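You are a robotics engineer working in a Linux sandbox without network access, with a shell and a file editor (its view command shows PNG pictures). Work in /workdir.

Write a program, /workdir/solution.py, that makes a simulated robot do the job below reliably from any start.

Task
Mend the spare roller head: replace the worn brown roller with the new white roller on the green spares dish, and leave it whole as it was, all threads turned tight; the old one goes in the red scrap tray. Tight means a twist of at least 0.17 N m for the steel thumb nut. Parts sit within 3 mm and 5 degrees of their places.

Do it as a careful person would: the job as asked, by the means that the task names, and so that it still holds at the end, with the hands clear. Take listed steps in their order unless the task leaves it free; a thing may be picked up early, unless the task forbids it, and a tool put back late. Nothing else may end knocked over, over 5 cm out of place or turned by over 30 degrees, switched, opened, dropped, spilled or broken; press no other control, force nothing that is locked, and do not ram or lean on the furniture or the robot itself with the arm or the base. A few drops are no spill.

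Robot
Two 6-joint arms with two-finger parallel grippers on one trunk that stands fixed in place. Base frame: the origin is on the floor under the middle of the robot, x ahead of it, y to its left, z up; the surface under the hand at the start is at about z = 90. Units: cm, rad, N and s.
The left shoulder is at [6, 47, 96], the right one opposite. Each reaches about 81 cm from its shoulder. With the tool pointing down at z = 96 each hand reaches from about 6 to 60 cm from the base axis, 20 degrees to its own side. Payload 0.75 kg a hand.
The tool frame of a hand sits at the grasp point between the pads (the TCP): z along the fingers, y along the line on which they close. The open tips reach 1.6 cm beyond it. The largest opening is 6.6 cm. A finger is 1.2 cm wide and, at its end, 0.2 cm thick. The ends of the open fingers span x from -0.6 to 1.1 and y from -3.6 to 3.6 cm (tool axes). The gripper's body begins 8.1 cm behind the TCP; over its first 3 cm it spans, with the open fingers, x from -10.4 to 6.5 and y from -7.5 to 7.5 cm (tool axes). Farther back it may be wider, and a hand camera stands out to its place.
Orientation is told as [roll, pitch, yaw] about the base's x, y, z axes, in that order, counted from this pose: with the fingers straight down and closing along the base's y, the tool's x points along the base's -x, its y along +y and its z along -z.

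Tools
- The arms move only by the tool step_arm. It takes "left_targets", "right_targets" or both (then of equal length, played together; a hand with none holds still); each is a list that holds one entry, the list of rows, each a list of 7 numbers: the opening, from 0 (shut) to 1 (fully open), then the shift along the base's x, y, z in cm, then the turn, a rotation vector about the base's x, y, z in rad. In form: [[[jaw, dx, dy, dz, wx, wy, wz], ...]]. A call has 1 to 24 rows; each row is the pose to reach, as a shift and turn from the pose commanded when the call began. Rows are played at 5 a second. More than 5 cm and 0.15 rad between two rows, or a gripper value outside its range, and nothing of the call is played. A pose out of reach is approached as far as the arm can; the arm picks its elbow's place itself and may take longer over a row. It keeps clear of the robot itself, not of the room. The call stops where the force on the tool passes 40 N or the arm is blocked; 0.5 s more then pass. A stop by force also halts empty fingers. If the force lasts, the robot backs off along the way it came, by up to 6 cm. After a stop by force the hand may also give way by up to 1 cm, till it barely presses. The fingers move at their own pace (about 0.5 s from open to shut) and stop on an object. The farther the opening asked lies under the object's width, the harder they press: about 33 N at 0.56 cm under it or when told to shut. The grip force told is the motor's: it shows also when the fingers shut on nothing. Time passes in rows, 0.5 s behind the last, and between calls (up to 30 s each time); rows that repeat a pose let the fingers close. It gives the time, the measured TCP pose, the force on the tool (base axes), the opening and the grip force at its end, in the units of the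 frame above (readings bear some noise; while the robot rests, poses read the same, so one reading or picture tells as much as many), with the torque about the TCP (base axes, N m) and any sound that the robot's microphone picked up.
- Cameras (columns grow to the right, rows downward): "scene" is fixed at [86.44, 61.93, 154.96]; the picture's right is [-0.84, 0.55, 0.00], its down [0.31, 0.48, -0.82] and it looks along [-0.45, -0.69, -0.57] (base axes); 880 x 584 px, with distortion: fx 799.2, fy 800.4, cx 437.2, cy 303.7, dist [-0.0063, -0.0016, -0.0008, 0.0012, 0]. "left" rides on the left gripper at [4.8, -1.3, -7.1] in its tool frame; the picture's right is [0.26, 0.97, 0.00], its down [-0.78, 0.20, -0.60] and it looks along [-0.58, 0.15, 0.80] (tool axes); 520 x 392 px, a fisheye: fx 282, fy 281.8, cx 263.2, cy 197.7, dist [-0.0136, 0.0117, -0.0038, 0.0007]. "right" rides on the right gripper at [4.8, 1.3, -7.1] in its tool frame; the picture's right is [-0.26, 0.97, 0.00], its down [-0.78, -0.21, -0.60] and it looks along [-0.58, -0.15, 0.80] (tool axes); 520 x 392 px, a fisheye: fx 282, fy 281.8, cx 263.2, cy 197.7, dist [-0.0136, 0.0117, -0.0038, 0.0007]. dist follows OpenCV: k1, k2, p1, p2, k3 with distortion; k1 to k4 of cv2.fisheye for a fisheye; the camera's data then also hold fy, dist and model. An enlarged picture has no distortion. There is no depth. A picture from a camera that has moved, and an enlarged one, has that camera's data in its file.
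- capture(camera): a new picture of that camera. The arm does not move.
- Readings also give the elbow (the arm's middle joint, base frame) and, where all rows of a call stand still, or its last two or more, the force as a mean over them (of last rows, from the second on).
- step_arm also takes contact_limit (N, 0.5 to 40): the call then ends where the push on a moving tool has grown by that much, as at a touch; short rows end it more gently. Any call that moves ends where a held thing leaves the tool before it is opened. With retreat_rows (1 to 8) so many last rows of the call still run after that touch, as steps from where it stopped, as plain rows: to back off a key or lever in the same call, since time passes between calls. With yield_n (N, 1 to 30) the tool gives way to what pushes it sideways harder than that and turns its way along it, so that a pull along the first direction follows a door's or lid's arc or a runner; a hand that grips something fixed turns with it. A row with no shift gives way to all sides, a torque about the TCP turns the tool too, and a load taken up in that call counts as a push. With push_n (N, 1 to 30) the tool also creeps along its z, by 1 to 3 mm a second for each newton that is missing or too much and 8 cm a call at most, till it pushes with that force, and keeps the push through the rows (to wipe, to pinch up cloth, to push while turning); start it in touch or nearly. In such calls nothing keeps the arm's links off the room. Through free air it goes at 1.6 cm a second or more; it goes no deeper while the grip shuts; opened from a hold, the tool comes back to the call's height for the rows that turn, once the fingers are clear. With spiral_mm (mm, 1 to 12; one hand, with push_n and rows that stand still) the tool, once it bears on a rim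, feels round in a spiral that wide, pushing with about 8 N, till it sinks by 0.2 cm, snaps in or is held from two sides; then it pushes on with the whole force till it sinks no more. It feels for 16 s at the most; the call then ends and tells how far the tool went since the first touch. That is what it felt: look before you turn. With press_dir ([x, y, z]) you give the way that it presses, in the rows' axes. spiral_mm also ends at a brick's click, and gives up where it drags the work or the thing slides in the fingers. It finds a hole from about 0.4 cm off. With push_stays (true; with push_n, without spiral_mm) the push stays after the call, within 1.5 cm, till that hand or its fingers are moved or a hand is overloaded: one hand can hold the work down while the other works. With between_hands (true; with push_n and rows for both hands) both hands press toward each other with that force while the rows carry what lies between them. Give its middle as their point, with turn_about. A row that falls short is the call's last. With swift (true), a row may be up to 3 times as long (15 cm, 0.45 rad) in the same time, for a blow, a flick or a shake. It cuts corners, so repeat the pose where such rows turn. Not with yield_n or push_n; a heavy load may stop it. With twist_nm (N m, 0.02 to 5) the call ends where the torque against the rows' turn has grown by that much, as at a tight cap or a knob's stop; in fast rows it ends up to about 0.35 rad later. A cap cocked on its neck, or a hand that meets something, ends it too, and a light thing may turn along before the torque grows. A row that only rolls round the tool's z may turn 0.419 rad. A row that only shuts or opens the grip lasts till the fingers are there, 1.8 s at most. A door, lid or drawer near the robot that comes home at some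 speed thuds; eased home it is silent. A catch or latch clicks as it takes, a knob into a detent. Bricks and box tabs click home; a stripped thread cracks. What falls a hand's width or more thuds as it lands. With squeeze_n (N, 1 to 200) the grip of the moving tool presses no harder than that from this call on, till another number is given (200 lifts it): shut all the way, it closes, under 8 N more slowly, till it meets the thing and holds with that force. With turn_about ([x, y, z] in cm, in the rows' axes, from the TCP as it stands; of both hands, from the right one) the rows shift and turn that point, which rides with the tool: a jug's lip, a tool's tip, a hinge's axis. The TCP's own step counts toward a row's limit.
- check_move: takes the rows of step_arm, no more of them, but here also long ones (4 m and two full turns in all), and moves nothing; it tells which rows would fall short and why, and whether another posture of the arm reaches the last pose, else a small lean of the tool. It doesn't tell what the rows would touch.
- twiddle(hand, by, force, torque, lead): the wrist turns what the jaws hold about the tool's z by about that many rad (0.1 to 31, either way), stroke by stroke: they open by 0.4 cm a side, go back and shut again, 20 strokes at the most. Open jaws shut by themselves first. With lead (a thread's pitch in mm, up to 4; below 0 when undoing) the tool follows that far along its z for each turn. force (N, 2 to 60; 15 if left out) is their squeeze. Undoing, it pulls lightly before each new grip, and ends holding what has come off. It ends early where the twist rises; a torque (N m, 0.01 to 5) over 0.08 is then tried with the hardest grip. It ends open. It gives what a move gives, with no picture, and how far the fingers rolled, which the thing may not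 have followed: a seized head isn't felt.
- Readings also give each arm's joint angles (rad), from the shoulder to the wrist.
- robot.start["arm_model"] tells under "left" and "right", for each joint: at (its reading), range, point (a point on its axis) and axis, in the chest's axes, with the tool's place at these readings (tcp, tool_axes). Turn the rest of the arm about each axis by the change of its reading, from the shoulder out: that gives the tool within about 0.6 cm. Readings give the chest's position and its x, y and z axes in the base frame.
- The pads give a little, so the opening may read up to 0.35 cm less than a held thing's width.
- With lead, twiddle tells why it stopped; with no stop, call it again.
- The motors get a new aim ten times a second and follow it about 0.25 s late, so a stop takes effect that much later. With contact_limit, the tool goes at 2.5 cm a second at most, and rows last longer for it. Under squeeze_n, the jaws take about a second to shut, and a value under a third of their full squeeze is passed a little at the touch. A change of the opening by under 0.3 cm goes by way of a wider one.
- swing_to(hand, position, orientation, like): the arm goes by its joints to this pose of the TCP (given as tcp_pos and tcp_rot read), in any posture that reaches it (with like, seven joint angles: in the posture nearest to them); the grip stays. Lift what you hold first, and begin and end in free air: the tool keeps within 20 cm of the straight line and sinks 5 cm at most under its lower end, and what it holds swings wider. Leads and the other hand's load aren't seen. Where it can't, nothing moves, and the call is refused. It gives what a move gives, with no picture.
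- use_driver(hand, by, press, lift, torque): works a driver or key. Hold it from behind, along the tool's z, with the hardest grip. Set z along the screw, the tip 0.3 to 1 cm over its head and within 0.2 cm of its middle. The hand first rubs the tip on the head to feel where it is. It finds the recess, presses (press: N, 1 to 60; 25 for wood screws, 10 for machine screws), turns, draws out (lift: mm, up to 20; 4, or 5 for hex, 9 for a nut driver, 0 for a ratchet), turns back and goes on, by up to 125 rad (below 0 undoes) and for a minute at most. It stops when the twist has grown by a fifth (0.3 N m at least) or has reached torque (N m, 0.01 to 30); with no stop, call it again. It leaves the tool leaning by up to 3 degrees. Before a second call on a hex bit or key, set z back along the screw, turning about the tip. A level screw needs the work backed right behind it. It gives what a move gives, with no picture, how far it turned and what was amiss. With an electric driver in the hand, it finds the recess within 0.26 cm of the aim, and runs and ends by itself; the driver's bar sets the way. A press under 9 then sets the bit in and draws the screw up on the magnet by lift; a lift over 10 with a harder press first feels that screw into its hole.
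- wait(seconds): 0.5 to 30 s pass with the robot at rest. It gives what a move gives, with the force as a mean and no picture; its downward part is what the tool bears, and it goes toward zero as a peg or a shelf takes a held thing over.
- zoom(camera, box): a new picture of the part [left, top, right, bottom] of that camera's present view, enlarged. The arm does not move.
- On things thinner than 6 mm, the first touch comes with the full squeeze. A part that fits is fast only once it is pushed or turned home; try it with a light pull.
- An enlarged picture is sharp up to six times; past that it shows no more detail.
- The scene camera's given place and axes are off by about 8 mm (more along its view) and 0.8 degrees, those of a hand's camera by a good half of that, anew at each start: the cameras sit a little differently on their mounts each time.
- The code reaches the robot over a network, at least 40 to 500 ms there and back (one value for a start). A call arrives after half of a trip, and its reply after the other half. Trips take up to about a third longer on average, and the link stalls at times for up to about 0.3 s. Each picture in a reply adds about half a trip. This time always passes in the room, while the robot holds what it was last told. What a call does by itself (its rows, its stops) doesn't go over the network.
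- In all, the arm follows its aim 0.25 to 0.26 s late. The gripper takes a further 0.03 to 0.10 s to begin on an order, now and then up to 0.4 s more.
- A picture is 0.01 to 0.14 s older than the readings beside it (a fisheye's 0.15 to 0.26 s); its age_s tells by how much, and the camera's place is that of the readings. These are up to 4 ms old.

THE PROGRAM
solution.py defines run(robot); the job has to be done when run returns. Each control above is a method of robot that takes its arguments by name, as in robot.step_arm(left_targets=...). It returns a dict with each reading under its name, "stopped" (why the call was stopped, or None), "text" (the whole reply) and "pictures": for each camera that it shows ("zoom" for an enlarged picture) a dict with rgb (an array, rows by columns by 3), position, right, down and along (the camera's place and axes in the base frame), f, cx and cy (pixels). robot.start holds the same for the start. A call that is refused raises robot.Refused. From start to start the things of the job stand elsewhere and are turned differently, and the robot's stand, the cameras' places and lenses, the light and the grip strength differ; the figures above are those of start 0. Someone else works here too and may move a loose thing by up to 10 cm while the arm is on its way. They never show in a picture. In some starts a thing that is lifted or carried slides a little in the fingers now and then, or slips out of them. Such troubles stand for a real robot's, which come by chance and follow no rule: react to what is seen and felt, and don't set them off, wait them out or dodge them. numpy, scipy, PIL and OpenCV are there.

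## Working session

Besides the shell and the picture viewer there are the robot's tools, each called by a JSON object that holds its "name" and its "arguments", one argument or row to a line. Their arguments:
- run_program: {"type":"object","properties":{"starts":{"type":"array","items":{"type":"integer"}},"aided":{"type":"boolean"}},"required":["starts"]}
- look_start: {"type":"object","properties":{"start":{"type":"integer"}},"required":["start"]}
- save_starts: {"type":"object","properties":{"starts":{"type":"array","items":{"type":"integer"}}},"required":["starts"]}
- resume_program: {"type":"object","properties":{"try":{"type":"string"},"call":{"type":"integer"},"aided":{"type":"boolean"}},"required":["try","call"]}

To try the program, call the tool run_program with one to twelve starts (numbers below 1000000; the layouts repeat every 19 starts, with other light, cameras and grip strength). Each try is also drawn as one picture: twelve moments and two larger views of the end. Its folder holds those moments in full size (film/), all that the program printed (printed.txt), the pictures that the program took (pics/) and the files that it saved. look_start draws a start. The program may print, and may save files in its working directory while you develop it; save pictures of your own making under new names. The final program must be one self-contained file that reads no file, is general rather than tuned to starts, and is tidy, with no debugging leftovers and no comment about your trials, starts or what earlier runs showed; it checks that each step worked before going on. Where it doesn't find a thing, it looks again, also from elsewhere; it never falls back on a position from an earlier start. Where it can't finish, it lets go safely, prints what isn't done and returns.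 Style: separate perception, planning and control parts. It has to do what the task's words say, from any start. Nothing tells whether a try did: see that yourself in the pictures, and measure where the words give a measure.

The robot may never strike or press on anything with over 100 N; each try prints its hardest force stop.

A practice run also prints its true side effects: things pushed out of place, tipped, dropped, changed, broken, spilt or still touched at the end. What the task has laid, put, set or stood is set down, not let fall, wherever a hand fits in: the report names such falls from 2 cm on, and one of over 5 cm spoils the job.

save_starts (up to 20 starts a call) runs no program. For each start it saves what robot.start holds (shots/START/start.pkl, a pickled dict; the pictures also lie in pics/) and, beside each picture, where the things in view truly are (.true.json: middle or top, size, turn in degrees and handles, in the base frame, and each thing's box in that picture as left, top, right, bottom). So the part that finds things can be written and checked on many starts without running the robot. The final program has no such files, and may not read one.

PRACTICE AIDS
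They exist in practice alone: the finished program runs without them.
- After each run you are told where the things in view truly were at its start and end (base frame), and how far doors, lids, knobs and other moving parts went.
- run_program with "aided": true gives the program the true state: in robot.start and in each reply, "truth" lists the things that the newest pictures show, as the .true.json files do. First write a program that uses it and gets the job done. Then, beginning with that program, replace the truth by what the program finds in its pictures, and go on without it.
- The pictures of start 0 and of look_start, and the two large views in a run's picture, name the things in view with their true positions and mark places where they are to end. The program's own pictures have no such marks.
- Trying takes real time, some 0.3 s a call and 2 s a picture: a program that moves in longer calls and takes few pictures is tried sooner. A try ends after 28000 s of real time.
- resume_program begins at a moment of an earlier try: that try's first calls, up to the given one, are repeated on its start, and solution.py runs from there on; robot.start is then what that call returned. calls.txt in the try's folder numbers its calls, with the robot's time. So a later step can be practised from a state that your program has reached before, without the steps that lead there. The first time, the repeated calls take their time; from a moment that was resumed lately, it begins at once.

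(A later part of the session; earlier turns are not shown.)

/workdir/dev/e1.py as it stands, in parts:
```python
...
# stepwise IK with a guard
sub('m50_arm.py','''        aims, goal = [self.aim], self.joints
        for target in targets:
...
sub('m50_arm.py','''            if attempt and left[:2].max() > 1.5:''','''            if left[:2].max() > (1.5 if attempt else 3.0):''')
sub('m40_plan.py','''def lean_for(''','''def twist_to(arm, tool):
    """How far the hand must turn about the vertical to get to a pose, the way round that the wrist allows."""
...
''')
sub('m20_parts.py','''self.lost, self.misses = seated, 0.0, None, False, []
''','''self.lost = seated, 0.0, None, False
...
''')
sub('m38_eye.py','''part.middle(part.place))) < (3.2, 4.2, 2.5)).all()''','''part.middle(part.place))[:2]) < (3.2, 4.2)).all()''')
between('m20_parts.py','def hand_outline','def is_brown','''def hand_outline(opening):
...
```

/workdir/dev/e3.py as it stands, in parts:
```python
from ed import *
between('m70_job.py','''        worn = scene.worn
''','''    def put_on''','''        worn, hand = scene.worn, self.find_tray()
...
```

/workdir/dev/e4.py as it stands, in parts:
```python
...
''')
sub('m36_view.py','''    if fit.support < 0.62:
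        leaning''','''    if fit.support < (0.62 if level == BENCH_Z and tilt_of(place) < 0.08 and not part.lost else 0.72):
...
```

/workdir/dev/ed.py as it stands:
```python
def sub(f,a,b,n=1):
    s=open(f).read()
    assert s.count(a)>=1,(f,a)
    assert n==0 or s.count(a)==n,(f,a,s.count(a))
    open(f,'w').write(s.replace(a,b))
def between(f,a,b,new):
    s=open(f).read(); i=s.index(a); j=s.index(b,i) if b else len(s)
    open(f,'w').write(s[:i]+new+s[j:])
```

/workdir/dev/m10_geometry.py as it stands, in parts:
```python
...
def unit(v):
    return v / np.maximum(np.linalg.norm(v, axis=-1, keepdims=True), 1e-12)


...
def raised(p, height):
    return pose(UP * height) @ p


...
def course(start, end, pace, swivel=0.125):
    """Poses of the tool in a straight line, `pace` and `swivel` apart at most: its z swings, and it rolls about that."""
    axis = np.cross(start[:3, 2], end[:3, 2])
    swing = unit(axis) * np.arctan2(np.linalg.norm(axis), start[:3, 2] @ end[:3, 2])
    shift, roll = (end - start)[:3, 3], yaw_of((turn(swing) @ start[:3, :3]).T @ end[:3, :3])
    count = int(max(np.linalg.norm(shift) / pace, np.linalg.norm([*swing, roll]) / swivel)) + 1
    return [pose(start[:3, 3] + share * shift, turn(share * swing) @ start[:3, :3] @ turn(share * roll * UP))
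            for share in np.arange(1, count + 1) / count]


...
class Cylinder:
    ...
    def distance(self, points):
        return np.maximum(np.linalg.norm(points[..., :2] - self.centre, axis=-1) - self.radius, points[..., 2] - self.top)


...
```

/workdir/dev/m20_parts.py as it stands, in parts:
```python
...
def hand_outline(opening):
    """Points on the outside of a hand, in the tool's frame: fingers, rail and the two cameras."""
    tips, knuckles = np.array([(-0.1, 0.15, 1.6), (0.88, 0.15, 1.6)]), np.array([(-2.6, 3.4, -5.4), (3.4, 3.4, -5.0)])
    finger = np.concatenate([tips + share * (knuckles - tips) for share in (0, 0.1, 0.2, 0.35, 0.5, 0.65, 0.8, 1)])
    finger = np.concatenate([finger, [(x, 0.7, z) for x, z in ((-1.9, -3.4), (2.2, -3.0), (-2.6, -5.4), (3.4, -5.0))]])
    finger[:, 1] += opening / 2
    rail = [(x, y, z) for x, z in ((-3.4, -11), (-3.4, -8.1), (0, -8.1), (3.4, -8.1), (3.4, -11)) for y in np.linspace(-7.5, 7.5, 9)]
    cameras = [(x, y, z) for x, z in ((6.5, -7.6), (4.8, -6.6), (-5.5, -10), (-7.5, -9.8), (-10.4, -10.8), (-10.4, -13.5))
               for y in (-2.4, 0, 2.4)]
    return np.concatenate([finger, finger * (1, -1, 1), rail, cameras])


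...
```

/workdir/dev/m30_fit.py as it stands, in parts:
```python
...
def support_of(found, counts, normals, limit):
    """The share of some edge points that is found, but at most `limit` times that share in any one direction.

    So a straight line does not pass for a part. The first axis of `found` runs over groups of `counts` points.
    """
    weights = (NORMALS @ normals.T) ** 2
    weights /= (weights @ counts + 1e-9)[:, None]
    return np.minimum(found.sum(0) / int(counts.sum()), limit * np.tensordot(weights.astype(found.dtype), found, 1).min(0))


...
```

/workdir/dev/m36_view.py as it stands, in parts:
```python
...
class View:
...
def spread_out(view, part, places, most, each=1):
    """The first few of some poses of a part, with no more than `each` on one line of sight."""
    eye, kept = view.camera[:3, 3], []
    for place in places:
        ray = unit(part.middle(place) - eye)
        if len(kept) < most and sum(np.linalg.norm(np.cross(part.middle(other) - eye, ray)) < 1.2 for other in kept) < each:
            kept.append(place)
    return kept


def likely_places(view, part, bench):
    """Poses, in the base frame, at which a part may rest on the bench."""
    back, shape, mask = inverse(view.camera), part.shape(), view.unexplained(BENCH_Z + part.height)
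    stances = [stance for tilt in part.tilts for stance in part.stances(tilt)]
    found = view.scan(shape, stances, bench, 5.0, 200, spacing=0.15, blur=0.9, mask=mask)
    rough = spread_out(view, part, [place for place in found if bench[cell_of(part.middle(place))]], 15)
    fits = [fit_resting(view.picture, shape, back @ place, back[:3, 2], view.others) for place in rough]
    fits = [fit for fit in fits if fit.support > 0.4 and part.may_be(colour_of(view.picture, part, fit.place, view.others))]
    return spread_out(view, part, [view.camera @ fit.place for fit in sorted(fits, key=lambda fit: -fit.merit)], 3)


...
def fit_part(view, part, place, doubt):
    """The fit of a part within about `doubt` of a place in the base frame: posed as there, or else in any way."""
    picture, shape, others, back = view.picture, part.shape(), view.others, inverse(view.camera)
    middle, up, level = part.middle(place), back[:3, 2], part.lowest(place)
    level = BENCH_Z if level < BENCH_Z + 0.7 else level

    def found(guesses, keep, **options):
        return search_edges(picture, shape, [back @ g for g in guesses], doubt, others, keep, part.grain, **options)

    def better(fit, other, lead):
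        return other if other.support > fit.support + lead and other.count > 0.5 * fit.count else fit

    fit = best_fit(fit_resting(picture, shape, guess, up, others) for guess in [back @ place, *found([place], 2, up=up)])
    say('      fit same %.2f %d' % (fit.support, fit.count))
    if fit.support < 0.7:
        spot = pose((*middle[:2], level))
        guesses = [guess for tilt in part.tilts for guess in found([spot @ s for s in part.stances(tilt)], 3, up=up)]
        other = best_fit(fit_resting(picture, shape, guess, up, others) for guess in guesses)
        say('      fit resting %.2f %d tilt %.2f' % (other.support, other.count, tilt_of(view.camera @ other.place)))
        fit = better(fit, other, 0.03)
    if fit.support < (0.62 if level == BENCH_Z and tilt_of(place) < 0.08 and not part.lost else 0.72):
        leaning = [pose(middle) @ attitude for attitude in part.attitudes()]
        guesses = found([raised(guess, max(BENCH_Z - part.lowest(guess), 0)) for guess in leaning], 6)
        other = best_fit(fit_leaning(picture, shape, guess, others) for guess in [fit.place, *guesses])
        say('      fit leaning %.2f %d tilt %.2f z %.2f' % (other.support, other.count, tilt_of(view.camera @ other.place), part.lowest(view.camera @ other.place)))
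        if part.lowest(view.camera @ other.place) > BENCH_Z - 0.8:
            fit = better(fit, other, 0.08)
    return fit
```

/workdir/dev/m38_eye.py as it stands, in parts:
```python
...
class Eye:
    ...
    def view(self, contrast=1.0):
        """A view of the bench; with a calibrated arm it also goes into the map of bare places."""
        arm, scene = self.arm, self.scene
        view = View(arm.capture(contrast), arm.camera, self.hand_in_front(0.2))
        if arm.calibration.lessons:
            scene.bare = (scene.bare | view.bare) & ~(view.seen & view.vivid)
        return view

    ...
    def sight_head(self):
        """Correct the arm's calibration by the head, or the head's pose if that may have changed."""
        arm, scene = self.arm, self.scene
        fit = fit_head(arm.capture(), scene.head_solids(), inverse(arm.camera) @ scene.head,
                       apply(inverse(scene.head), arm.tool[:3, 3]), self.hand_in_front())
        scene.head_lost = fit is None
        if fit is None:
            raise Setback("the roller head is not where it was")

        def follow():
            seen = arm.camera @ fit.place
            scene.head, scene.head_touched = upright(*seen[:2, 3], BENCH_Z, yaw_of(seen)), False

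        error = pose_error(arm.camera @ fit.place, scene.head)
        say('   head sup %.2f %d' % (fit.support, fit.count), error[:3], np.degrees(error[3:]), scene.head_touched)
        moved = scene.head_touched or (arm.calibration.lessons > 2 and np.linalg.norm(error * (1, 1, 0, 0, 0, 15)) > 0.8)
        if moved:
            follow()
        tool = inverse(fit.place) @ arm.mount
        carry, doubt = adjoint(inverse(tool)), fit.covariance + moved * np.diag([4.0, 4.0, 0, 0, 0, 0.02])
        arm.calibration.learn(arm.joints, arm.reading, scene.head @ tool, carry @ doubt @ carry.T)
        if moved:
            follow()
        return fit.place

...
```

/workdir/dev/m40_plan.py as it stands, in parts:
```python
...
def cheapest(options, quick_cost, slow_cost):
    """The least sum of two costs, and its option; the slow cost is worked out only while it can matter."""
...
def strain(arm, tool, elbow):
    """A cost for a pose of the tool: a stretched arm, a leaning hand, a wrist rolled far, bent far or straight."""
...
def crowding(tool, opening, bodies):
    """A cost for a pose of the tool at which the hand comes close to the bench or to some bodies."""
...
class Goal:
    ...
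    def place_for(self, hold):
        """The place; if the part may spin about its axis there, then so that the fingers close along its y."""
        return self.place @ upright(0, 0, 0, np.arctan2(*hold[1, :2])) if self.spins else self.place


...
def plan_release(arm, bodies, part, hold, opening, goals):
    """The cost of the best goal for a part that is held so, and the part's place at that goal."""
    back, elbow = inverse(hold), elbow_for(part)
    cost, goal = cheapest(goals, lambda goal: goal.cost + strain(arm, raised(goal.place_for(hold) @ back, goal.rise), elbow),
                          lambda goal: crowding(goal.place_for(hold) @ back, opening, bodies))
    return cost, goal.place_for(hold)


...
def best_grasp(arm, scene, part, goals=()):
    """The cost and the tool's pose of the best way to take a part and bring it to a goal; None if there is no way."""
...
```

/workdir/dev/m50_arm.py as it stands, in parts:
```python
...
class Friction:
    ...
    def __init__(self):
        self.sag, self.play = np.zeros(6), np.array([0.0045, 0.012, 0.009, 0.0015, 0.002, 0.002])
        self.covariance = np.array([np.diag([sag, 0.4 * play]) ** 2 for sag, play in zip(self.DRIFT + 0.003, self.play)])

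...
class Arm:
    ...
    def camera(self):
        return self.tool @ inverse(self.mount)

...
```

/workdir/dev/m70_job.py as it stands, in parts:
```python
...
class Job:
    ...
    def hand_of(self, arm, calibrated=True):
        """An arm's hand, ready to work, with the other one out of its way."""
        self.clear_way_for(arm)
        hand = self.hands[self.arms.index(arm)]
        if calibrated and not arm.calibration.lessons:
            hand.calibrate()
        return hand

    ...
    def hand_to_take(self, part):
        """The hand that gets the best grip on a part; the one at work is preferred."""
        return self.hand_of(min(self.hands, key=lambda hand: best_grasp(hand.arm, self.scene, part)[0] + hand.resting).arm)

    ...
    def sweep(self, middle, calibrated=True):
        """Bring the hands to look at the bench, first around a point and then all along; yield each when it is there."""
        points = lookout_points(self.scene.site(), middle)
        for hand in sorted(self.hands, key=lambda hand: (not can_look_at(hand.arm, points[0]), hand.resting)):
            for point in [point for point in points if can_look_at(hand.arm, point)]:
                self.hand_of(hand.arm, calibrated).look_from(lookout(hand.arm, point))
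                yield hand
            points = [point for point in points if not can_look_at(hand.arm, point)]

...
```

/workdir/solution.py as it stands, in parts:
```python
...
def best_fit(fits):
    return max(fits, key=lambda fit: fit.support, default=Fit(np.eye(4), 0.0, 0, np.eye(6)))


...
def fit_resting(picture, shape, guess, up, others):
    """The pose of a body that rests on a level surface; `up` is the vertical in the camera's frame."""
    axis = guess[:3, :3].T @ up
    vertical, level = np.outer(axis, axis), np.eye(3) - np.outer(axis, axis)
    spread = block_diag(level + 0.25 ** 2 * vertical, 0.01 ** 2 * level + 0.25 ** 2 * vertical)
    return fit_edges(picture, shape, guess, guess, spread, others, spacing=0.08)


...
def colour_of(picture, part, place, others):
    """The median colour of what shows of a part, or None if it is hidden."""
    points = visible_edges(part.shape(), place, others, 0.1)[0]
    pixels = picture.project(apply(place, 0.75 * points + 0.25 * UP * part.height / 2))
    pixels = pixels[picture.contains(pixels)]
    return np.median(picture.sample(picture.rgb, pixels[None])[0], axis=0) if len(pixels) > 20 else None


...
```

```bash
cd /workdir/dev; cat > /tmp/e.py <<'E'
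from ed import *
f='m10_geometry.py'
sub(f,'"""Poses of the tool in a straight line, `pace` and `swivel` apart at most: its z swings, and it rolls about that."""','"""Poses of the tool in a line, `pace` and `swivel` apart at most: its z swings, and it rolls about that."""')
sub(f,'''        return np.maximum(np.linalg.norm(points[..., :2] - self.centre, axis=-1) - self.radius, points[..., 2] - self.top)''','''        beside = np.linalg.norm(points[..., :2] - self.centre, axis=-1) - self.radius
        return np.maximum(beside, points[..., 2] - self.top)''')
f='m20_parts.py'
between(f,'    rail = [','    return np.concatenate([finger, finger','''    rail = [(x, y, z) for x, z in ((-3.4, -11), (-3.4, -8.1), (0, -8.1), (3.4, -8.1), (3.4, -11))
            for y in np.linspace(-7.5, 7.5, 9)]
    cameras = [(x, y, z) for y in (-2.4, 0, 2.4)
               for x, z in ((6.5, -7.6), (4.8, -6.6), (-5.5, -10), (-7.5, -9.8), (-10.4, -10.8), (-10.4, -13.5))]
''')
f='m30_fit.py'
sub(f,'''    weights /= (weights @ counts + 1e-9)[:, None]
    return np.minimum(found.sum(0) / int(counts.sum()), limit * np.tensordot(weights.astype(found.dtype), found, 1).min(0))''','''    weights = (weights / (weights @ counts + 1e-9)[:, None]).astype(found.dtype)
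    return np.minimum(found.sum(0) / int(counts.sum()), limit * np.tensordot(weights, found, 1).min(0))''')
f='m36_view.py'
between(f,'    eye, kept = view.camera','def likely_places','''    eye, middles, kept = view.camera[:3, 3], np.zeros((0, 3)), []
    for place in places:
        middle = part.middle(place) - eye
        if len(kept) < most and (np.linalg.norm(np.cross(middles, unit(middle)), axis=1) < 1.2).sum() < each:
            middles = np.vstack([middles, middle])
            kept.append(place)
    return kept


''')
sub(f,'''    fits = [fit for fit in fits if fit.support > 0.4 and part.may_be(colour_of(view.picture, part, fit.place, view.others))]''','''    fits = [fit for fit in fits
            if fit.support > 0.4 and part.may_be(colour_of(view.picture, part, fit.place, view.others))]''')
sub(f,'''    fit = best_fit(fit_resting(picture, shape, guess, up, others) for guess in [back @ place, *found([place], 2, up=up)])''','''    guesses = [back @ place, *found([place], 2, up=up)]
    fit = best_fit(fit_resting(picture, shape, guess, up, others) for guess in guesses)''')
sub('m38_eye.py','''        moved = scene.head_touched or (arm.calibration.lessons > 2 and np.linalg.norm(error * (1, 1, 0, 0, 0, 15)) > 0.8)''','''        far_off = np.linalg.norm(error * (1, 1, 0, 0, 0, 15)) > 0.8
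        moved = scene.head_touched or (far_off and arm.calibration.lessons > 2)''')
sub('m40_plan.py','''    cost, goal = cheapest(goals, lambda goal: goal.cost + strain(arm, raised(goal.place_for(hold) @ back, goal.rise), elbow),
                          lambda goal: crowding(goal.place_for(hold) @ back, opening, bodies))''','''    cost, goal = cheapest(
        goals, lambda goal: goal.cost + strain(arm, raised(goal.place_for(hold) @ back, goal.rise), elbow),
        lambda goal: crowding(goal.place_for(hold) @ back, opening, bodies))''')
sub('m50_arm.py','''        self.covariance = np.array([np.diag([sag, 0.4 * play]) ** 2 for sag, play in zip(self.DRIFT + 0.003, self.play)])''','''        self.covariance = np.array([np.diag(spread) ** 2 for spread in zip(self.DRIFT + 0.003, 0.4 * self.play)])''')
f='m70_job.py'
sub(f,'''        return self.hand_of(min(self.hands, key=lambda hand: best_grasp(hand.arm, self.scene, part)[0] + hand.resting).arm)''','''        best = min(self.hands, key=lambda hand: best_grasp(hand.arm, self.scene, part)[0] + hand.resting)
        return self.hand_of(best.arm)''')
sub(f,'"""Bring the hands to look at the bench, first around a point and then all along; yield each when it is there."""','"""Bring the hands to look at the bench, around a point and then all along; yield the hand at each stop."""')
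E
PYTHONPATH=. python /tmp/e.py; python final.py; ./build.sh "x_common.py x_t.py"
```

```text
local samples {'eye'}
undefined set()
2409 lines
built
```

{"name": "resume_program", "arguments": {
  "try": "033_start41",
  "call": 123
}}

```text
start 41: the program ran to its end; ended at 1052 s after 407 calls; force stops 0; side effects: none; picture: runs/036_start41/film.png
truly, at the start (base frame, cm): white roller middle [41.4, -0.9, 91.1], turned 18.0 degrees; white roller middle [44.1, 8.2, 94.7], turned -90.0 degrees; white roller middle [44.1, 11.8, 94.7], turned -90.0 degrees; black rotor plate middle [43.0, 10.0, 96.8], turned -90.0 degrees; clear head cover middle [43.0, 10.0, 97.0], turned -90.0 degrees; steel thumb nut middle [43.0, 15.2, 98.2], turned -90.0 degrees; steel thumb nut middle [43.0, 4.8, 98.2], turned -90.0 degrees; red scrap tray top [50.6, -6.7, 90.4], turned -119.0 degrees; green spares dish middle [39.1, -8.5, 90.4], turned -91.0 degrees; spare roller head middle [43.0, 10.0, 94.2], turned -90.0 degrees; red scrap tray middle [50.6, -6.7, 91.2], turned -119.0 degrees; pump plug middle [55.7, -37.7, 107.0], turned -90.0 degrees
truly, at the end (base frame, cm): white roller middle [40.7, 10.1, 94.7], turned -5.0 degrees; white roller middle [43.8, 8.3, 94.7], turned -90.0 degrees; white roller middle [43.9, 11.9, 94.7], turned -90.0 degrees; black rotor plate middle [42.8, 10.1, 96.8], turned -90.0 degrees; clear head cover middle [42.7, 10.0, 97.0], turned -90.0 degrees; steel thumb nut middle [42.8, 15.3, 98.2], turned -61.0 degrees; steel thumb nut middle [42.8, 4.9, 98.2], turned -162.0 degrees; worn brown roller middle [50.2, -6.5, 91.5], turned -154.0 degrees; red scrap tray top [50.6, -6.7, 90.4], turned -119.0 degrees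; pump plug middle [55.7, -37.7, 107.0], turned -90.0 degrees; spare roller head middle [42.8, 10.1, 94.2], turned -90.0 degrees; green spares dish middle [39.1, -8.5, 90.4], turned -91.0 degrees; red scrap tray middle [50.6, -6.7, 91.2], turned -119.0 degrees
```

```bash
cd /workdir/dev; grep "STEP\|SETBACK\|twist\|SOUND\|STOP" ../runs/036_start41/log.txt | cut -c1-150; python final.py; head -20 ../solution.py
```

```text
STEP 2 take the thumb nut off | call 81 t 277 real 433
STEP 3 take the cover off | call 192 t 522 real 821
STEP 4 take the rotor plate off | call 210 t 550 real 856
STEP 5 put the worn roller in the scrap tray | call 225 t 570 real 885
STEP 6 put the new roller on | call 269 t 633 real 970
STEP 7 put the rotor plate on | call 299 t 678 real 1034
STEP 8 put the cover on | call 321 t 708 real 1088
STEP 9 screw the thumb nut on tight | call 345 t 744 real 1143
   STOP 399 stopped in row 20 (left hand): the torque grew by the amount asked; the commanded pose is now the measured one
   twist 0.351
STEP 10 screw the thumb nut on tight | call 420 t 911 real 1406
   STOP 472 stopped in row 3 (left hand): the torque grew by the amount asked; the commanded pose is now the measured one
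   twist 0.330
STEP 11 check that the worn roller is in the scrap tray | call 484 t 1046 real 1627
STEP end | call 487 t 1049 real 1633
local samples {'eye'}
undefined set()
2409 lines
"""Mend the roller head: swap its worn brown roller for the new white one, and leave it whole and tight.

The thumb nuts, the cover and the rotor plate are taken off and parked on the bench, the worn roller is set down
in the scrap tray, the new one goes on its pin, and the head is put together again in reverse order.

Perception fits the edges of the parts' shapes to the pictures of the hand cameras; each sight of the head also
calibrates the arm. Planning chooses viewpoints, hands, grips, routes and parking places. Control moves the arms,
checks each step, and after a setback looks for what has slipped or been moved and goes on from there.
"""

from functools import partial
from itertools import chain

import cv2
import numpy as np
from scipy.linalg import block_diag
from scipy.spatial import ConvexHull
from scipy.spatial.transform import Rotation

# ======================================================================================
```

{"name": "run_program", "arguments": {
  "starts": [43,44,45,46,47,48,49,50,51,52,53,54]
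}}

```text
start 43: the program ran to its end; ended at 782 s after 416 calls; force stops 0; side effects: none; picture: runs/037_start43/film.png
truly, at the start (base frame, cm): white roller middle [52.9, 7.2, 91.1], turned 156.0 degrees; black rotor plate middle [48.0, 20.0, 96.8], turned -90.0 degrees; clear head cover middle [48.0, 20.0, 97.0], turned -90.0 degrees; steel thumb nut middle [48.0, 25.2, 98.2], turned -90.0 degrees; steel thumb nut middle [48.0, 14.8, 98.2], turned -90.0 degrees; worn brown roller middle [45.9, 20.0, 94.7], turned -90.0 degrees; red scrap tray top [50.7, -3.1, 90.4], turned -86.0 degrees; spare roller head middle [48.0, 20.0, 94.2], turned -90.0 degrees; green spares dish middle [45.3, 7.8, 90.4], turned -86.0 degrees; pump plug middle [60.7, -27.7, 107.0], turned -90.0 degrees; red scrap tray middle [50.7, -3.1, 91.2], turned -86.0 degrees
truly, at the end (base frame, cm): white roller middle [45.9, 20.1, 94.7], turned 154.0 degrees; white roller middle [49.0, 18.3, 94.7], turned -90.0 degrees; white roller middle [49.0, 22.0, 94.7], turned -89.0 degrees; black rotor plate middle [47.9, 20.1, 96.8], turned -90.0 degrees; clear head cover middle [47.9, 20.1, 97.0], turned 91.0 degrees; steel thumb nut middle [47.8, 25.3, 98.2], turned 125.0 degrees; steel thumb nut middle [48.0, 14.9, 98.2], turned 81.0 degrees; worn brown roller middle [50.2, -4.0, 91.5], turned 136.0 degrees; red scrap tray top [50.7, -3.1, 90.4], turned -86.0 degrees; spare roller head middle [47.9, 20.1, 94.2], turned -89.0 degrees; pump plug middle [60.7, -27.7, 107.0], turned -90.0 degrees; green spares dish middle [45.3, 7.8, 90.4], turned -86.0 degrees
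truly, parts that move: right reagent cupboard door turns from 0 (shut) to 108 (open) degrees: 0 at the start, 0 to 0 on the way, 0 at the end; white tube clamp turns from 0 (shut) to 60 (open) degrees: -0 at the start, -0 to -0 on the way, -0 at the end
The roller head is mended.

start 44: the program ran to its end; ended at 940 s after 479 calls; force stops 0; side effects: none; picture: runs/037_start44/film.png
truly, at the start (base frame, cm): white roller middle [53.4, 11.9, 91.1], turned 167.0 degrees; white roller middle [44.1, 8.2, 94.7], turned -90.0 degrees; white roller middle [44.1, 11.8, 94.7], turned -90.0 degrees; black rotor plate middle [43.0, 10.0, 96.8], turned -90.0 degrees; clear head cover middle [43.0, 10.0, 97.0], turned -90.0 degrees; steel thumb nut middle [43.0, 15.2, 98.2], turned -90.0 degrees; steel thumb nut middle [43.0, 4.8, 98.2], turned -90.0 degrees; worn brown roller middle [40.9, 10.0, 94.7], turned -90.0 degrees; red scrap tray top [49.3, -10.1, 90.4], turned -101.0 degrees; green spares dish middle [39.6, -6.2, 90.4], turned -84.0 degrees; spare roller head middle [43.0, 10.0, 94.2], turned -90.0 degrees; red scrap tray middle [49.3, -10.1, 91.2], turned -101.0 degrees; pump plug middle [55.7, -37.7, 107.0], turned -90.0 degrees
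truly, at the end (base frame, cm): white roller middle [40.8, 10.0, 94.7], turned -100.0 degrees; white roller middle [43.9, 8.2, 94.7], turned -91.0 degrees; white roller middle [44.0, 11.8, 94.7], turned -91.0 degrees; black rotor plate middle [42.9, 10.0, 96.8], turned -91.0 degrees; clear head cover middle [43.0, 9.9, 97.0], turned -91.0 degrees; steel thumb nut middle [43.0, 15.2, 98.2], turned 135.0 degrees; steel thumb nut middle [42.9, 4.8, 98.2], turned -170.0 degrees; worn brown roller middle [48.8, -9.9, 91.5], turned 178.0 degrees; red scrap tray top [49.3, -10.1, 90.4], turned -101.0 degrees; pump plug middle [55.7, -37.7, 107.0], turned -90.0 degrees; spare roller head middle [42.9, 10.0, 94.2], turned -91.0 degrees; green spares dish middle [39.6, -6.2, 90.4], turned -84.0 degrees; red scrap tray middle [49.3, -10.1, 91.2], turned -101.0 degrees
The roller head is mended.

start 45: the program ran to its end; ended at 731 s after 398 calls; force stops 0; side effects: none; picture: runs/037_start45/film.png
truly, at the start (base frame, cm): white roller middle [33.5, -13.2, 91.1], turned 141.0 degrees; white roller middle [39.1, 3.2, 94.7], turned -90.0 degrees; white roller middle [39.1, 6.8, 94.7], turned -90.0 degrees; black rotor plate middle [38.0, 5.0, 96.8], turned -90.0 degrees; clear head cover middle [38.0, 5.0, 97.0], turned -90.0 degrees; steel thumb nut middle [38.0, 10.2, 98.2], turned -90.0 degrees; steel thumb nut middle [38.0, -0.2, 98.2], turned -90.0 degrees; worn brown roller middle [35.9, 5.0, 94.7], turned -90.0 degrees; red scrap tray top [44.3, -7.6, 90.4], turned 171.0 degrees; green spares dish middle [34.5, -7.5, 90.4], turned -90.0 degrees; spare roller head middle [38.0, 5.0, 94.2], turned -90.0 degrees; red scrap tray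 middle [44.3, -7.6, 91.2], turned 171.0 degrees; pump plug middle [50.7, -42.7, 107.0], turned -90.0 degrees; laptop memory module middle [63.6, -0.7, 90.5], turned 72.0 degrees; memory module middle [65.1, 1.0, 90.2], turned -99.0 degrees
truly, at the end (base frame, cm): white roller middle [35.9, 5.0, 94.7], turned 124.0 degrees; white roller middle [39.0, 3.2, 94.7], turned -91.0 degrees; white roller middle [39.0, 6.8, 94.7], turned -90.0 degrees; black rotor plate middle [38.0, 5.0, 96.8], turned -91.0 degrees; clear head cover middle [38.0, 4.9, 97.0], turned -90.0 degrees; steel thumb nut middle [38.0, 10.2, 98.2], turned 126.0 degrees; steel thumb nut middle [37.9, -0.2, 98.2], turned -149.0 degrees; worn brown roller middle [44.3, -7.9, 91.5], turned -45.0 degrees; red scrap tray top [44.3, -7.6, 90.4], turned 171.0 degrees; pump plug middle [50.7, -42.7, 107.0], turned -90.0 degrees; green spares dish middle [34.5, -7.5, 90.4], turned -90.0 degrees; spare roller head middle [38.0, 5.0, 94.2], turned -90.0 degrees; red scrap tray middle [44.3, -7.6, 91.2], turned 171.0 degrees
The roller head is mended.

start 46: the program ran to its end; ended at 865 s after 474 calls; force stops 0; side effects: none; picture: runs/037_start46/film.png
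truly, at the start (base frame, cm): white roller middle [56.1, 19.2, 91.1], turned -111.0 degrees; white roller middle [44.1, 8.2, 94.7], turned -90.0 degrees; white roller middle [44.1, 11.8, 94.7], turned -90.0 degrees; black rotor plate middle [43.0, 10.0, 96.8], turned -90.0 degrees; clear head cover middle [43.0, 10.0, 97.0], turned -90.0 degrees; steel thumb nut middle [43.0, 15.2, 98.2], turned -90.0 degrees; steel thumb nut middle [43.0, 4.8, 98.2], turned -90.0 degrees; worn brown roller middle [40.9, 10.0, 94.7], turned -90.0 degrees; red scrap tray top [42.8, -13.9, 90.4], turned -55.0 degrees; spare roller head middle [43.0, 10.0, 94.2], turned -90.0 degrees; red scrap tray middle [42.8, -13.9, 91.2], turned -55.0 degrees; green spares dish middle [44.0, -2.1, 90.4], turned -90.0 degrees; pump plug middle [55.7, -37.7, 107.0], turned -90.0 degrees
truly, at the end (base frame, cm): white roller middle [40.9, 10.0, 94.7], turned -96.0 degrees; white roller middle [44.0, 8.2, 94.7], turned -90.0 degrees; white roller middle [44.0, 11.8, 94.7], turned -90.0 degrees; black rotor plate middle [43.0, 10.0, 96.8], turned -90.0 degrees; clear head cover middle [42.9, 9.9, 97.0], turned -90.0 degrees; steel thumb nut middle [43.0, 15.2, 98.2], turned 134.0 degrees; steel thumb nut middle [43.0, 4.8, 98.2], turned 118.0 degrees; worn brown roller middle [43.4, -12.9, 91.5], turned 164.0 degrees; red scrap tray top [42.8, -13.9, 90.4], turned -55.0 degrees; pump plug middle [55.7, -37.7, 107.0], turned -90.0 degrees; red scrap tray middle [42.8, -13.9, 91.2], turned -55.0 degrees; spare roller head middle [43.0, 10.0, 94.2], turned -90.0 degrees; green spares dish middle [44.0, -2.1, 90.4], turned -90.0 degrees
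The roller head is mended.

start 47: the program ran to its end; ended at 824 s after 431 calls; force stops 0; side effects: none; picture: runs/037_start47/film.png
truly, at the start (base frame, cm): white roller middle [42.6, 24.7, 91.1], turned -114.0 degrees; white roller middle [49.1, 13.2, 94.7], turned -90.0 degrees; white roller middle [49.1, 16.8, 94.7], turned -90.0 degrees; black rotor plate middle [48.0, 15.0, 96.8], turned -90.0 degrees; clear head cover middle [48.0, 15.0, 97.0], turned -90.0 degrees; steel thumb nut middle [48.0, 20.2, 98.2], turned -90.0 degrees; steel thumb nut middle [48.0, 9.8, 98.2], turned -90.0 degrees; worn brown roller middle [45.9, 15.0, 94.7], turned -90.0 degrees; red scrap tray top [49.9, -11.2, 90.4], turned -110.0 degrees; spare roller head middle [48.0, 15.0, 94.2], turned -90.0 degrees; pump plug middle [60.7, -32.7, 107.0], turned -90.0 degrees; green spares dish middle [46.5, 3.3, 90.4], turned -97.0 degrees
truly, at the end (base frame, cm): white roller middle [46.0, 14.9, 94.7], turned -83.0 degrees; white roller middle [49.1, 13.2, 94.7], turned -90.0 degrees; white roller middle [49.1, 16.8, 94.7], turned -89.0 degrees; black rotor plate middle [48.1, 14.9, 96.8], turned -89.0 degrees; clear head cover middle [48.1, 14.9, 97.0], turned -89.0 degrees; steel thumb nut middle [48.0, 20.2, 98.2], turned 130.0 degrees; steel thumb nut middle [48.0, 9.8, 98.2], turned -166.0 degrees; worn brown roller middle [50.6, -10.7, 91.5], turned 135.0 degrees; red scrap tray top [49.9, -11.2, 90.4], turned -110.0 degrees; pump plug middle [60.7, -32.7, 107.0], turned -90.0 degrees; spare roller head middle [48.0, 15.0, 94.2], turned -90.0 degrees; red scrap tray middle [49.9, -11.2, 91.2], turned -110.0 degrees; green spares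 dish middle [46.5, 3.3, 90.4], turned -97.0 degrees
The roller head is mended.

start 48: the program ran to its end; ended at 724 s after 392 calls; force stops 0; side effects: none; picture: runs/037_start48/film.png
truly, at the start (base frame, cm): white roller middle [48.5, 3.3, 91.1], turned 56.0 degrees; white roller middle [34.1, 3.2, 94.7], turned -90.0 degrees; black rotor plate middle [33.0, 5.0, 96.8], turned -90.0 degrees; clear head cover middle [33.0, 5.0, 97.0], turned -90.0 degrees; steel thumb nut middle [33.0, 10.2, 98.2], turned -90.0 degrees; steel thumb nut middle [33.0, -0.2, 98.2], turned -90.0 degrees; worn brown roller middle [30.9, 5.0, 94.7], turned -90.0 degrees; red scrap tray top [42.1, -9.5, 90.4], turned -101.0 degrees; green spares dish middle [27.7, -12.0, 90.4], turned -89.0 degrees; spare roller head middle [33.0, 5.0, 94.2], turned -90.0 degrees; red scrap tray middle [42.1, -9.5, 91.2], turned -101.0 degrees; pump plug middle [45.7, -42.7, 107.0], turned -90.0 degrees; laptop memory module middle [58.6, -0.7, 90.5], turned 72.0 degrees; memory module middle [63.8, 29.1, 93.3], turned -116.0 degrees; flow cell middle [66.8, 17.2, 94.3], turned -112.0 degrees; memory module middle [62.9, 32.2, 91.9], turned -116.0 degrees
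truly, at the end (base frame, cm): white roller middle [31.0, 4.9, 94.7], turned 93.0 degrees; white roller middle [34.1, 3.1, 94.7], turned -90.0 degrees; black rotor plate middle [33.1, 4.9, 96.8], turned -90.0 degrees; clear head cover middle [33.1, 4.9, 97.0], turned -90.0 degrees; steel thumb nut middle [33.1, 10.1, 98.2], turned 155.0 degrees; steel thumb nut middle [33.1, -0.3, 98.2], turned 133.0 degrees; worn brown roller middle [41.9, -9.2, 91.5], turned -135.0 degrees; red scrap tray top [42.1, -9.5, 90.4], turned -101.0 degrees; pump plug middle [45.7, -42.7, 107.0], turned -90.0 degrees; green spares dish middle [27.7, -12.0, 90.4], turned -89.0 degrees; spare roller head middle [33.1, 4.9, 94.2], turned -90.0 degrees; red scrap tray middle [42.1, -9.5, 91.2], turned -101.0 degrees; memory module middle [62.9, 32.2, 91.9], turned -116.0 degrees; memory module middle [63.8, 29.1, 93.3], turned -116.0 degrees; memory module middle [63.5, 31.0, 91.9], turned -116.0 degrees
The roller head is mended.

start 49: the program ran to its end; ended at 853 s after 430 calls; force stops 0; side effects: none; picture: runs/037_start49/film.png
truly, at the start (base frame, cm): white roller middle [59.6, 25.3, 91.1], turned -25.0 degrees; white roller middle [49.1, 13.2, 94.7], turned -90.0 degrees; white roller middle [49.1, 16.8, 94.7], turned -90.0 degrees; black rotor plate middle [48.0, 15.0, 96.8], turned -90.0 degrees; clear head cover middle [48.0, 15.0, 97.0], turned -90.0 degrees; steel thumb nut middle [48.0, 20.2, 98.2], turned -90.0 degrees; steel thumb nut middle [48.0, 9.8, 98.2], turned -90.0 degrees; worn brown roller middle [45.9, 15.0, 94.7], turned -90.0 degrees; red scrap tray top [52.5, -10.4, 90.4], turned -64.0 degrees; spare roller head middle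 [48.0, 15.0, 94.2], turned -90.0 degrees; pump plug middle [60.7, -32.7, 107.0], turned -90.0 degrees; green spares dish middle [53.1, 1.5, 90.4], turned -111.0 degrees; red scrap tray middle [52.5, -10.4, 91.2], turned -64.0 degrees
truly, at the end (base frame, cm): white roller middle [45.9, 15.0, 94.7], turned -38.0 degrees; white roller middle [49.1, 13.2, 94.7], turned -89.0 degrees; white roller middle [49.0, 16.8, 94.7], turned -89.0 degrees; black rotor plate middle [48.0, 15.0, 96.8], turned -90.0 degrees; clear head cover middle [48.0, 14.9, 97.0], turned -89.0 degrees; steel thumb nut middle [48.0, 20.2, 98.2], turned 129.0 degrees; steel thumb nut middle [48.1, 9.8, 98.2], turned -155.0 degrees; worn brown roller middle [52.9, -10.1, 91.5], turned -151.0 degrees; red scrap tray top [52.5, -10.4, 90.4], turned -64.0 degrees; pump plug middle [60.7, -32.7, 107.0], turned -90.0 degrees; spare roller head middle [48.0, 15.0, 94.2], turned -90.0 degrees; red scrap tray middle [52.5, -10.4, 91.2], turned -64.0 degrees
The roller head is mended.

start 50: the program ran to its end; ended at 759 s after 376 calls; force stops 0; side effects: none; picture: runs/037_start50/film.png
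truly, at the start (base frame, cm): white roller middle [39.0, 33.5, 91.1], turned 112.0 degrees; white roller middle [44.1, 18.2, 94.7], turned -90.0 degrees; white roller middle [44.1, 21.8, 94.7], turned -90.0 degrees; black rotor plate middle [43.0, 20.0, 96.8], turned -90.0 degrees; clear head cover middle [43.0, 20.0, 97.0], turned -90.0 degrees; steel thumb nut middle [43.0, 25.2, 98.2], turned -90.0 degrees; steel thumb nut middle [43.0, 14.8, 98.2], turned -90.0 degrees; red scrap tray top [44.8, -3.7, 90.4], turned -106.0 degrees; spare roller head middle [43.0, 20.0, 94.2], turned -90.0 degrees; pump plug middle [55.7, -27.7, 107.0], turned -90.0 degrees; green spares dish middle [46.8, 7.3, 90.4], turned -63.0 degrees; red scrap tray middle [44.8, -3.7, 91.2], turned -106.0 degrees; laptop memory module middle [68.6, 14.3, 90.5], turned 72.0 degrees; memory module middle [70.1, 16.0, 90.2], turned -99.0 degrees
truly, at the end (base frame, cm): white roller middle [40.9, 20.0, 94.7], turned 141.0 degrees; white roller middle [44.0, 18.2, 94.7], turned -90.0 degrees; white roller middle [44.0, 21.8, 94.7], turned -90.0 degrees; black rotor plate middle [43.0, 20.0, 96.8], turned -89.0 degrees; clear head cover middle [43.0, 20.0, 97.0], turned -90.0 degrees; steel thumb nut middle [43.0, 25.2, 98.2], turned 120.0 degrees; steel thumb nut middle [43.0, 14.8, 98.2], turned 136.0 degrees; worn brown roller middle [44.5, -3.8, 91.5], turned -105.0 degrees; red scrap tray top [44.8, -3.7, 90.4], turned -106.0 degrees; pump plug middle [55.7, -27.7, 107.0], turned -90.0 degrees; spare roller head middle [43.0, 20.0, 94.2], turned -90.0 degrees; green spares dish middle [46.8, 7.3, 90.4], turned -63.0 degrees; red scrap tray middle [44.8, -3.7, 91.2], turned -106.0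 degrees
The roller head is mended.

start 51: the program ran to its end; ended at 923 s after 446 calls; force stops 0; side effects: none; picture: runs/037_start51/film.png
truly, at the start (base frame, cm): white roller middle [35.1, -0.3, 91.1], turned -5.0 degrees; white roller middle [39.1, 8.2, 94.7], turned -90.0 degrees; white roller middle [39.1, 11.8, 94.7], turned -90.0 degrees; black rotor plate middle [38.0, 10.0, 96.8], turned -90.0 degrees; clear head cover middle [38.0, 10.0, 97.0], turned -90.0 degrees; steel thumb nut middle [38.0, 15.2, 98.2], turned -90.0 degrees; steel thumb nut middle [38.0, 4.8, 98.2], turned -90.0 degrees; worn brown roller middle [35.9, 10.0, 94.7], turned -90.0 degrees; red scrap tray top [43.3, -12.4, 90.4], turned -75.0 degrees; green spares dish middle [33.3, -7.0, 90.4], turned -89.0 degrees; spare roller head middle [38.0, 10.0, 94.2], turned -90.0 degrees; red scrap tray middle [43.3, -12.4, 91.2], turned -75.0 degrees; pump plug middle [50.7, -37.7, 107.0], turned -90.0 degrees; laptop memory module middle [63.6, 4.3, 90.5], turned 72.0 degrees; memory module middle [65.1, 6.0, 90.2], turned -99.0 degrees; flow cell middle [71.8, 22.2, 94.3], turned -112.0 degrees
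truly, at the end (base frame, cm): white roller middle [36.0, 10.0, 94.7], turned -51.0 degrees; white roller middle [39.0, 8.2, 94.7], turned -90.0 degrees; white roller middle [39.1, 11.8, 94.7], turned -90.0 degrees; black rotor plate middle [38.0, 10.0, 96.8], turned -91.0 degrees; clear head cover middle [38.1, 9.9, 97.0], turned -90.0 degrees; steel thumb nut middle [38.1, 15.2, 98.2], turned 100.0 degrees; steel thumb nut middle [38.0, 4.8, 98.2], turned 98.0 degrees; worn brown roller middle [44.1, -11.9, 91.5], turned -160.0 degrees; red scrap tray top [43.3, -12.4, 90.4], turned -75.0 degrees; pump plug middle [50.7, -37.7, 107.0], turned -90.0 degrees; spare roller head middle [38.0, 10.0, 94.2], turned -90.0 degrees; red scrap tray middle [43.3, -12.4, 91.2], turned -75.0 degrees; green spares dish middle [33.3, -7.0, 90.4], turned -89.0 degrees
The roller head is mended.

start 52: the program ran to its end; ended at 772 s after 414 calls; force stops 0; side effects: none; picture: runs/037_start52/film.png
truly, at the start (base frame, cm): white roller middle [39.1, 1.8, 91.1], turned -67.0 degrees; black rotor plate middle [43.0, 15.0, 96.8], turned -90.0 degrees; clear head cover middle [43.0, 15.0, 97.0], turned -90.0 degrees; steel thumb nut middle [43.0, 20.2, 98.2], turned -90.0 degrees; steel thumb nut middle [43.0, 9.8, 98.2], turned -90.0 degrees; worn brown roller middle [40.9, 15.0, 94.7], turned -90.0 degrees; red scrap tray top [40.6, -10.5, 90.4], turned -95.0 degrees; spare roller head middle [43.0, 15.0, 94.2], turned -90.0 degrees; pump plug middle [55.7, -32.7, 107.0], turned -90.0 degrees; green spares dish middle [47.3, 0.1, 90.4], turned -85.0 degrees; red scrap tray middle [40.6, -10.5, 91.2], turned -95.0 degrees
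truly, at the end (base frame, cm): white roller middle [40.9, 15.0, 94.7], turned 10.0 degrees; white roller middle [44.0, 13.2, 94.7], turned -90.0 degrees; black rotor plate middle [43.0, 15.0, 96.8], turned -90.0 degrees; clear head cover middle [43.0, 14.9, 97.0], turned -89.0 degrees; steel thumb nut middle [43.0, 20.2, 98.2], turned 126.0 degrees; steel thumb nut middle [43.0, 9.8, 98.2], turned 130.0 degrees; worn brown roller middle [39.9, -10.6, 91.5], turned 165.0 degrees; red scrap tray top [40.6, -10.5, 90.4], turned -95.0 degrees; pump plug middle [55.7, -32.7, 107.0], turned -90.0 degrees; spare roller head middle [43.0, 15.0, 94.2], turned -90.0 degrees; red scrap tray middle [40.6, -10.5, 91.2], turned -95.0 degrees
The roller head is mended.

start 53: the program ran to its end; ended at 707 s after 374 calls; force stops 0; side effects: none; picture: runs/037_start53/film.png
truly, at the start (base frame, cm): white roller middle [47.3, 8.2, 91.1], turned 112.0 degrees; black rotor plate middle [33.0, 15.0, 96.8], turned -90.0 degrees; clear head cover middle [33.0, 15.0, 97.0], turned -90.0 degrees; steel thumb nut middle [33.0, 20.2, 98.2], turned -90.0 degrees; steel thumb nut middle [33.0, 9.8, 98.2], turned -90.0 degrees; worn brown roller middle [30.9, 15.0, 94.7], turned -90.0 degrees; red scrap tray top [42.8, -1.3, 90.4], turned -66.0 degrees; spare roller head middle [33.0, 15.0, 94.2], turned -90.0 degrees; pump plug middle [45.7, -32.7, 107.0], turned -90.0 degrees; green spares dish middle [32.5, -2.0, 90.4], turned -99.0 degrees; red scrap tray middle [42.8, -1.3, 91.2], turned -66.0 degrees; laptop memory module middle [58.6, 9.3, 90.5], turned 72.0 degrees; memory module middle [60.1, 11.0, 90.2], turned -99.0 degrees; memory module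 middle [63.3, 13.7, 90.1], turned -99.0 degrees; flow cell middle [66.8, 27.2, 94.3], turned -112.0 degrees; thin PTFE tubing middle [68.2, 22.3, 97.2]
truly, at the end (base frame, cm): white roller middle [31.0, 15.0, 94.7], turned 142.0 degrees; white roller middle [34.1, 13.2, 94.7], turned -90.0 degrees; black rotor plate middle [33.1, 15.0, 96.8], turned -89.0 degrees; clear head cover middle [33.1, 14.9, 97.0], turned -90.0 degrees; steel thumb nut middle [33.1, 20.2, 98.2], turned 131.0 degrees; steel thumb nut middle [33.0, 9.8, 98.2], turned 124.0 degrees; worn brown roller middle [42.4, -1.3, 91.5], turned -150.0 degrees; red scrap tray top [42.8, -1.3, 90.4], turned -66.0 degrees; pump plug middle [45.7, -32.7, 107.0], turned -90.0 degrees; spare roller head middle [33.1, 15.0, 94.2], turned -90.0 degrees; green spares dish middle [32.5, -2.0, 90.4], turned -99.0 degrees; red scrap tray middle [42.8, -1.3, 91.2], turned -66.0 degrees; memory module middle [63.8, 39.1, 93.3], turned -116.0 degrees; memory module middle [62.9, 42.2, 91.9], turned -116.0 degrees; memory module middle [63.5, 41.0, 91.9], turned -116.0 degrees
truly, parts that move: white tube clamp turns from 0 (shut) to 60 (open) degrees: -0 at the start, -0 to -0 on the way, -0 at the end
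The roller head is mended.

start 54: the program ran to its end; ended at 815 s after 459 calls; force stops 0; side effects: none; picture: runs/037_start54/film.png
truly, at the start (base frame, cm): white roller middle [38.5, -16.6, 91.1], turned 98.0 degrees; white roller middle [39.1, 6.8, 94.7], turned -90.0 degrees; black rotor plate middle [38.0, 5.0, 96.8], turned -90.0 degrees; clear head cover middle [38.0, 5.0, 97.0], turned -90.0 degrees; steel thumb nut middle [38.0, 10.2, 98.2], turned -90.0 degrees; steel thumb nut middle [38.0, -0.2, 98.2], turned -90.0 degrees; worn brown roller middle [35.9, 5.0, 94.7], turned -90.0 degrees; red scrap tray top [46.1, -20.0, 90.4], turned -101.0 degrees; green spares dish middle [32.8, -7.0, 90.4], turned -84.0 degrees; spare roller head middle [38.0, 5.0, 94.2], turned -90.0 degrees; red scrap tray middle [46.1, -20.0, 91.2], turned -101.0 degrees; pump plug middle [50.7, -42.7, 107.0], turned -90.0 degrees
truly, at the end (base frame, cm): white roller middle [35.8, 5.0, 94.7], turned 71.0 degrees; white roller middle [38.9, 3.2, 94.7], turned -91.0 degrees; white roller middle [38.9, 6.8, 94.7], turned -91.0 degrees; black rotor plate middle [37.8, 5.0, 96.8], turned -91.0 degrees; clear head cover middle [37.8, 4.9, 97.0], turned -91.0 degrees; steel thumb nut middle [37.9, 10.2, 98.2], turned 135.0 degrees; steel thumb nut middle [37.8, -0.2, 98.2], turned -153.0 degrees; worn brown roller middle [45.7, -19.9, 91.5], turned -103.0 degrees; red scrap tray top [46.1, -20.0, 90.4], turned -101.0 degrees; pump plug middle [50.7, -42.7, 107.0], turned -90.0 degrees; red scrap tray middle [46.1, -20.0, 91.2], turned -101.0 degrees; green spares dish middle [32.8, -7.0, 90.4], turned -84.0 degrees; spare roller head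 middle [37.9, 5.0, 94.2], turned -91.0 degrees
The roller head is mended.
```

```bash
cd /workdir; cp solution.py dev/final_037.py; ls runs/037_start43 | head; ls runs/037_start43/pics | wc -l; head -5 runs/037_start43/calls.txt | cut -c1-300; grep -n "zoom" runs/037_start43/calls.txt | wc -l
```

```text
calls.txt
film
film.png
pics
printed.txt
solution.py
204
1 1.5 s swing_to
2 2.3 s swing_to
3 4.4 s step_arm
4 4.5 s capture
5 19.6 s step_arm
59
```

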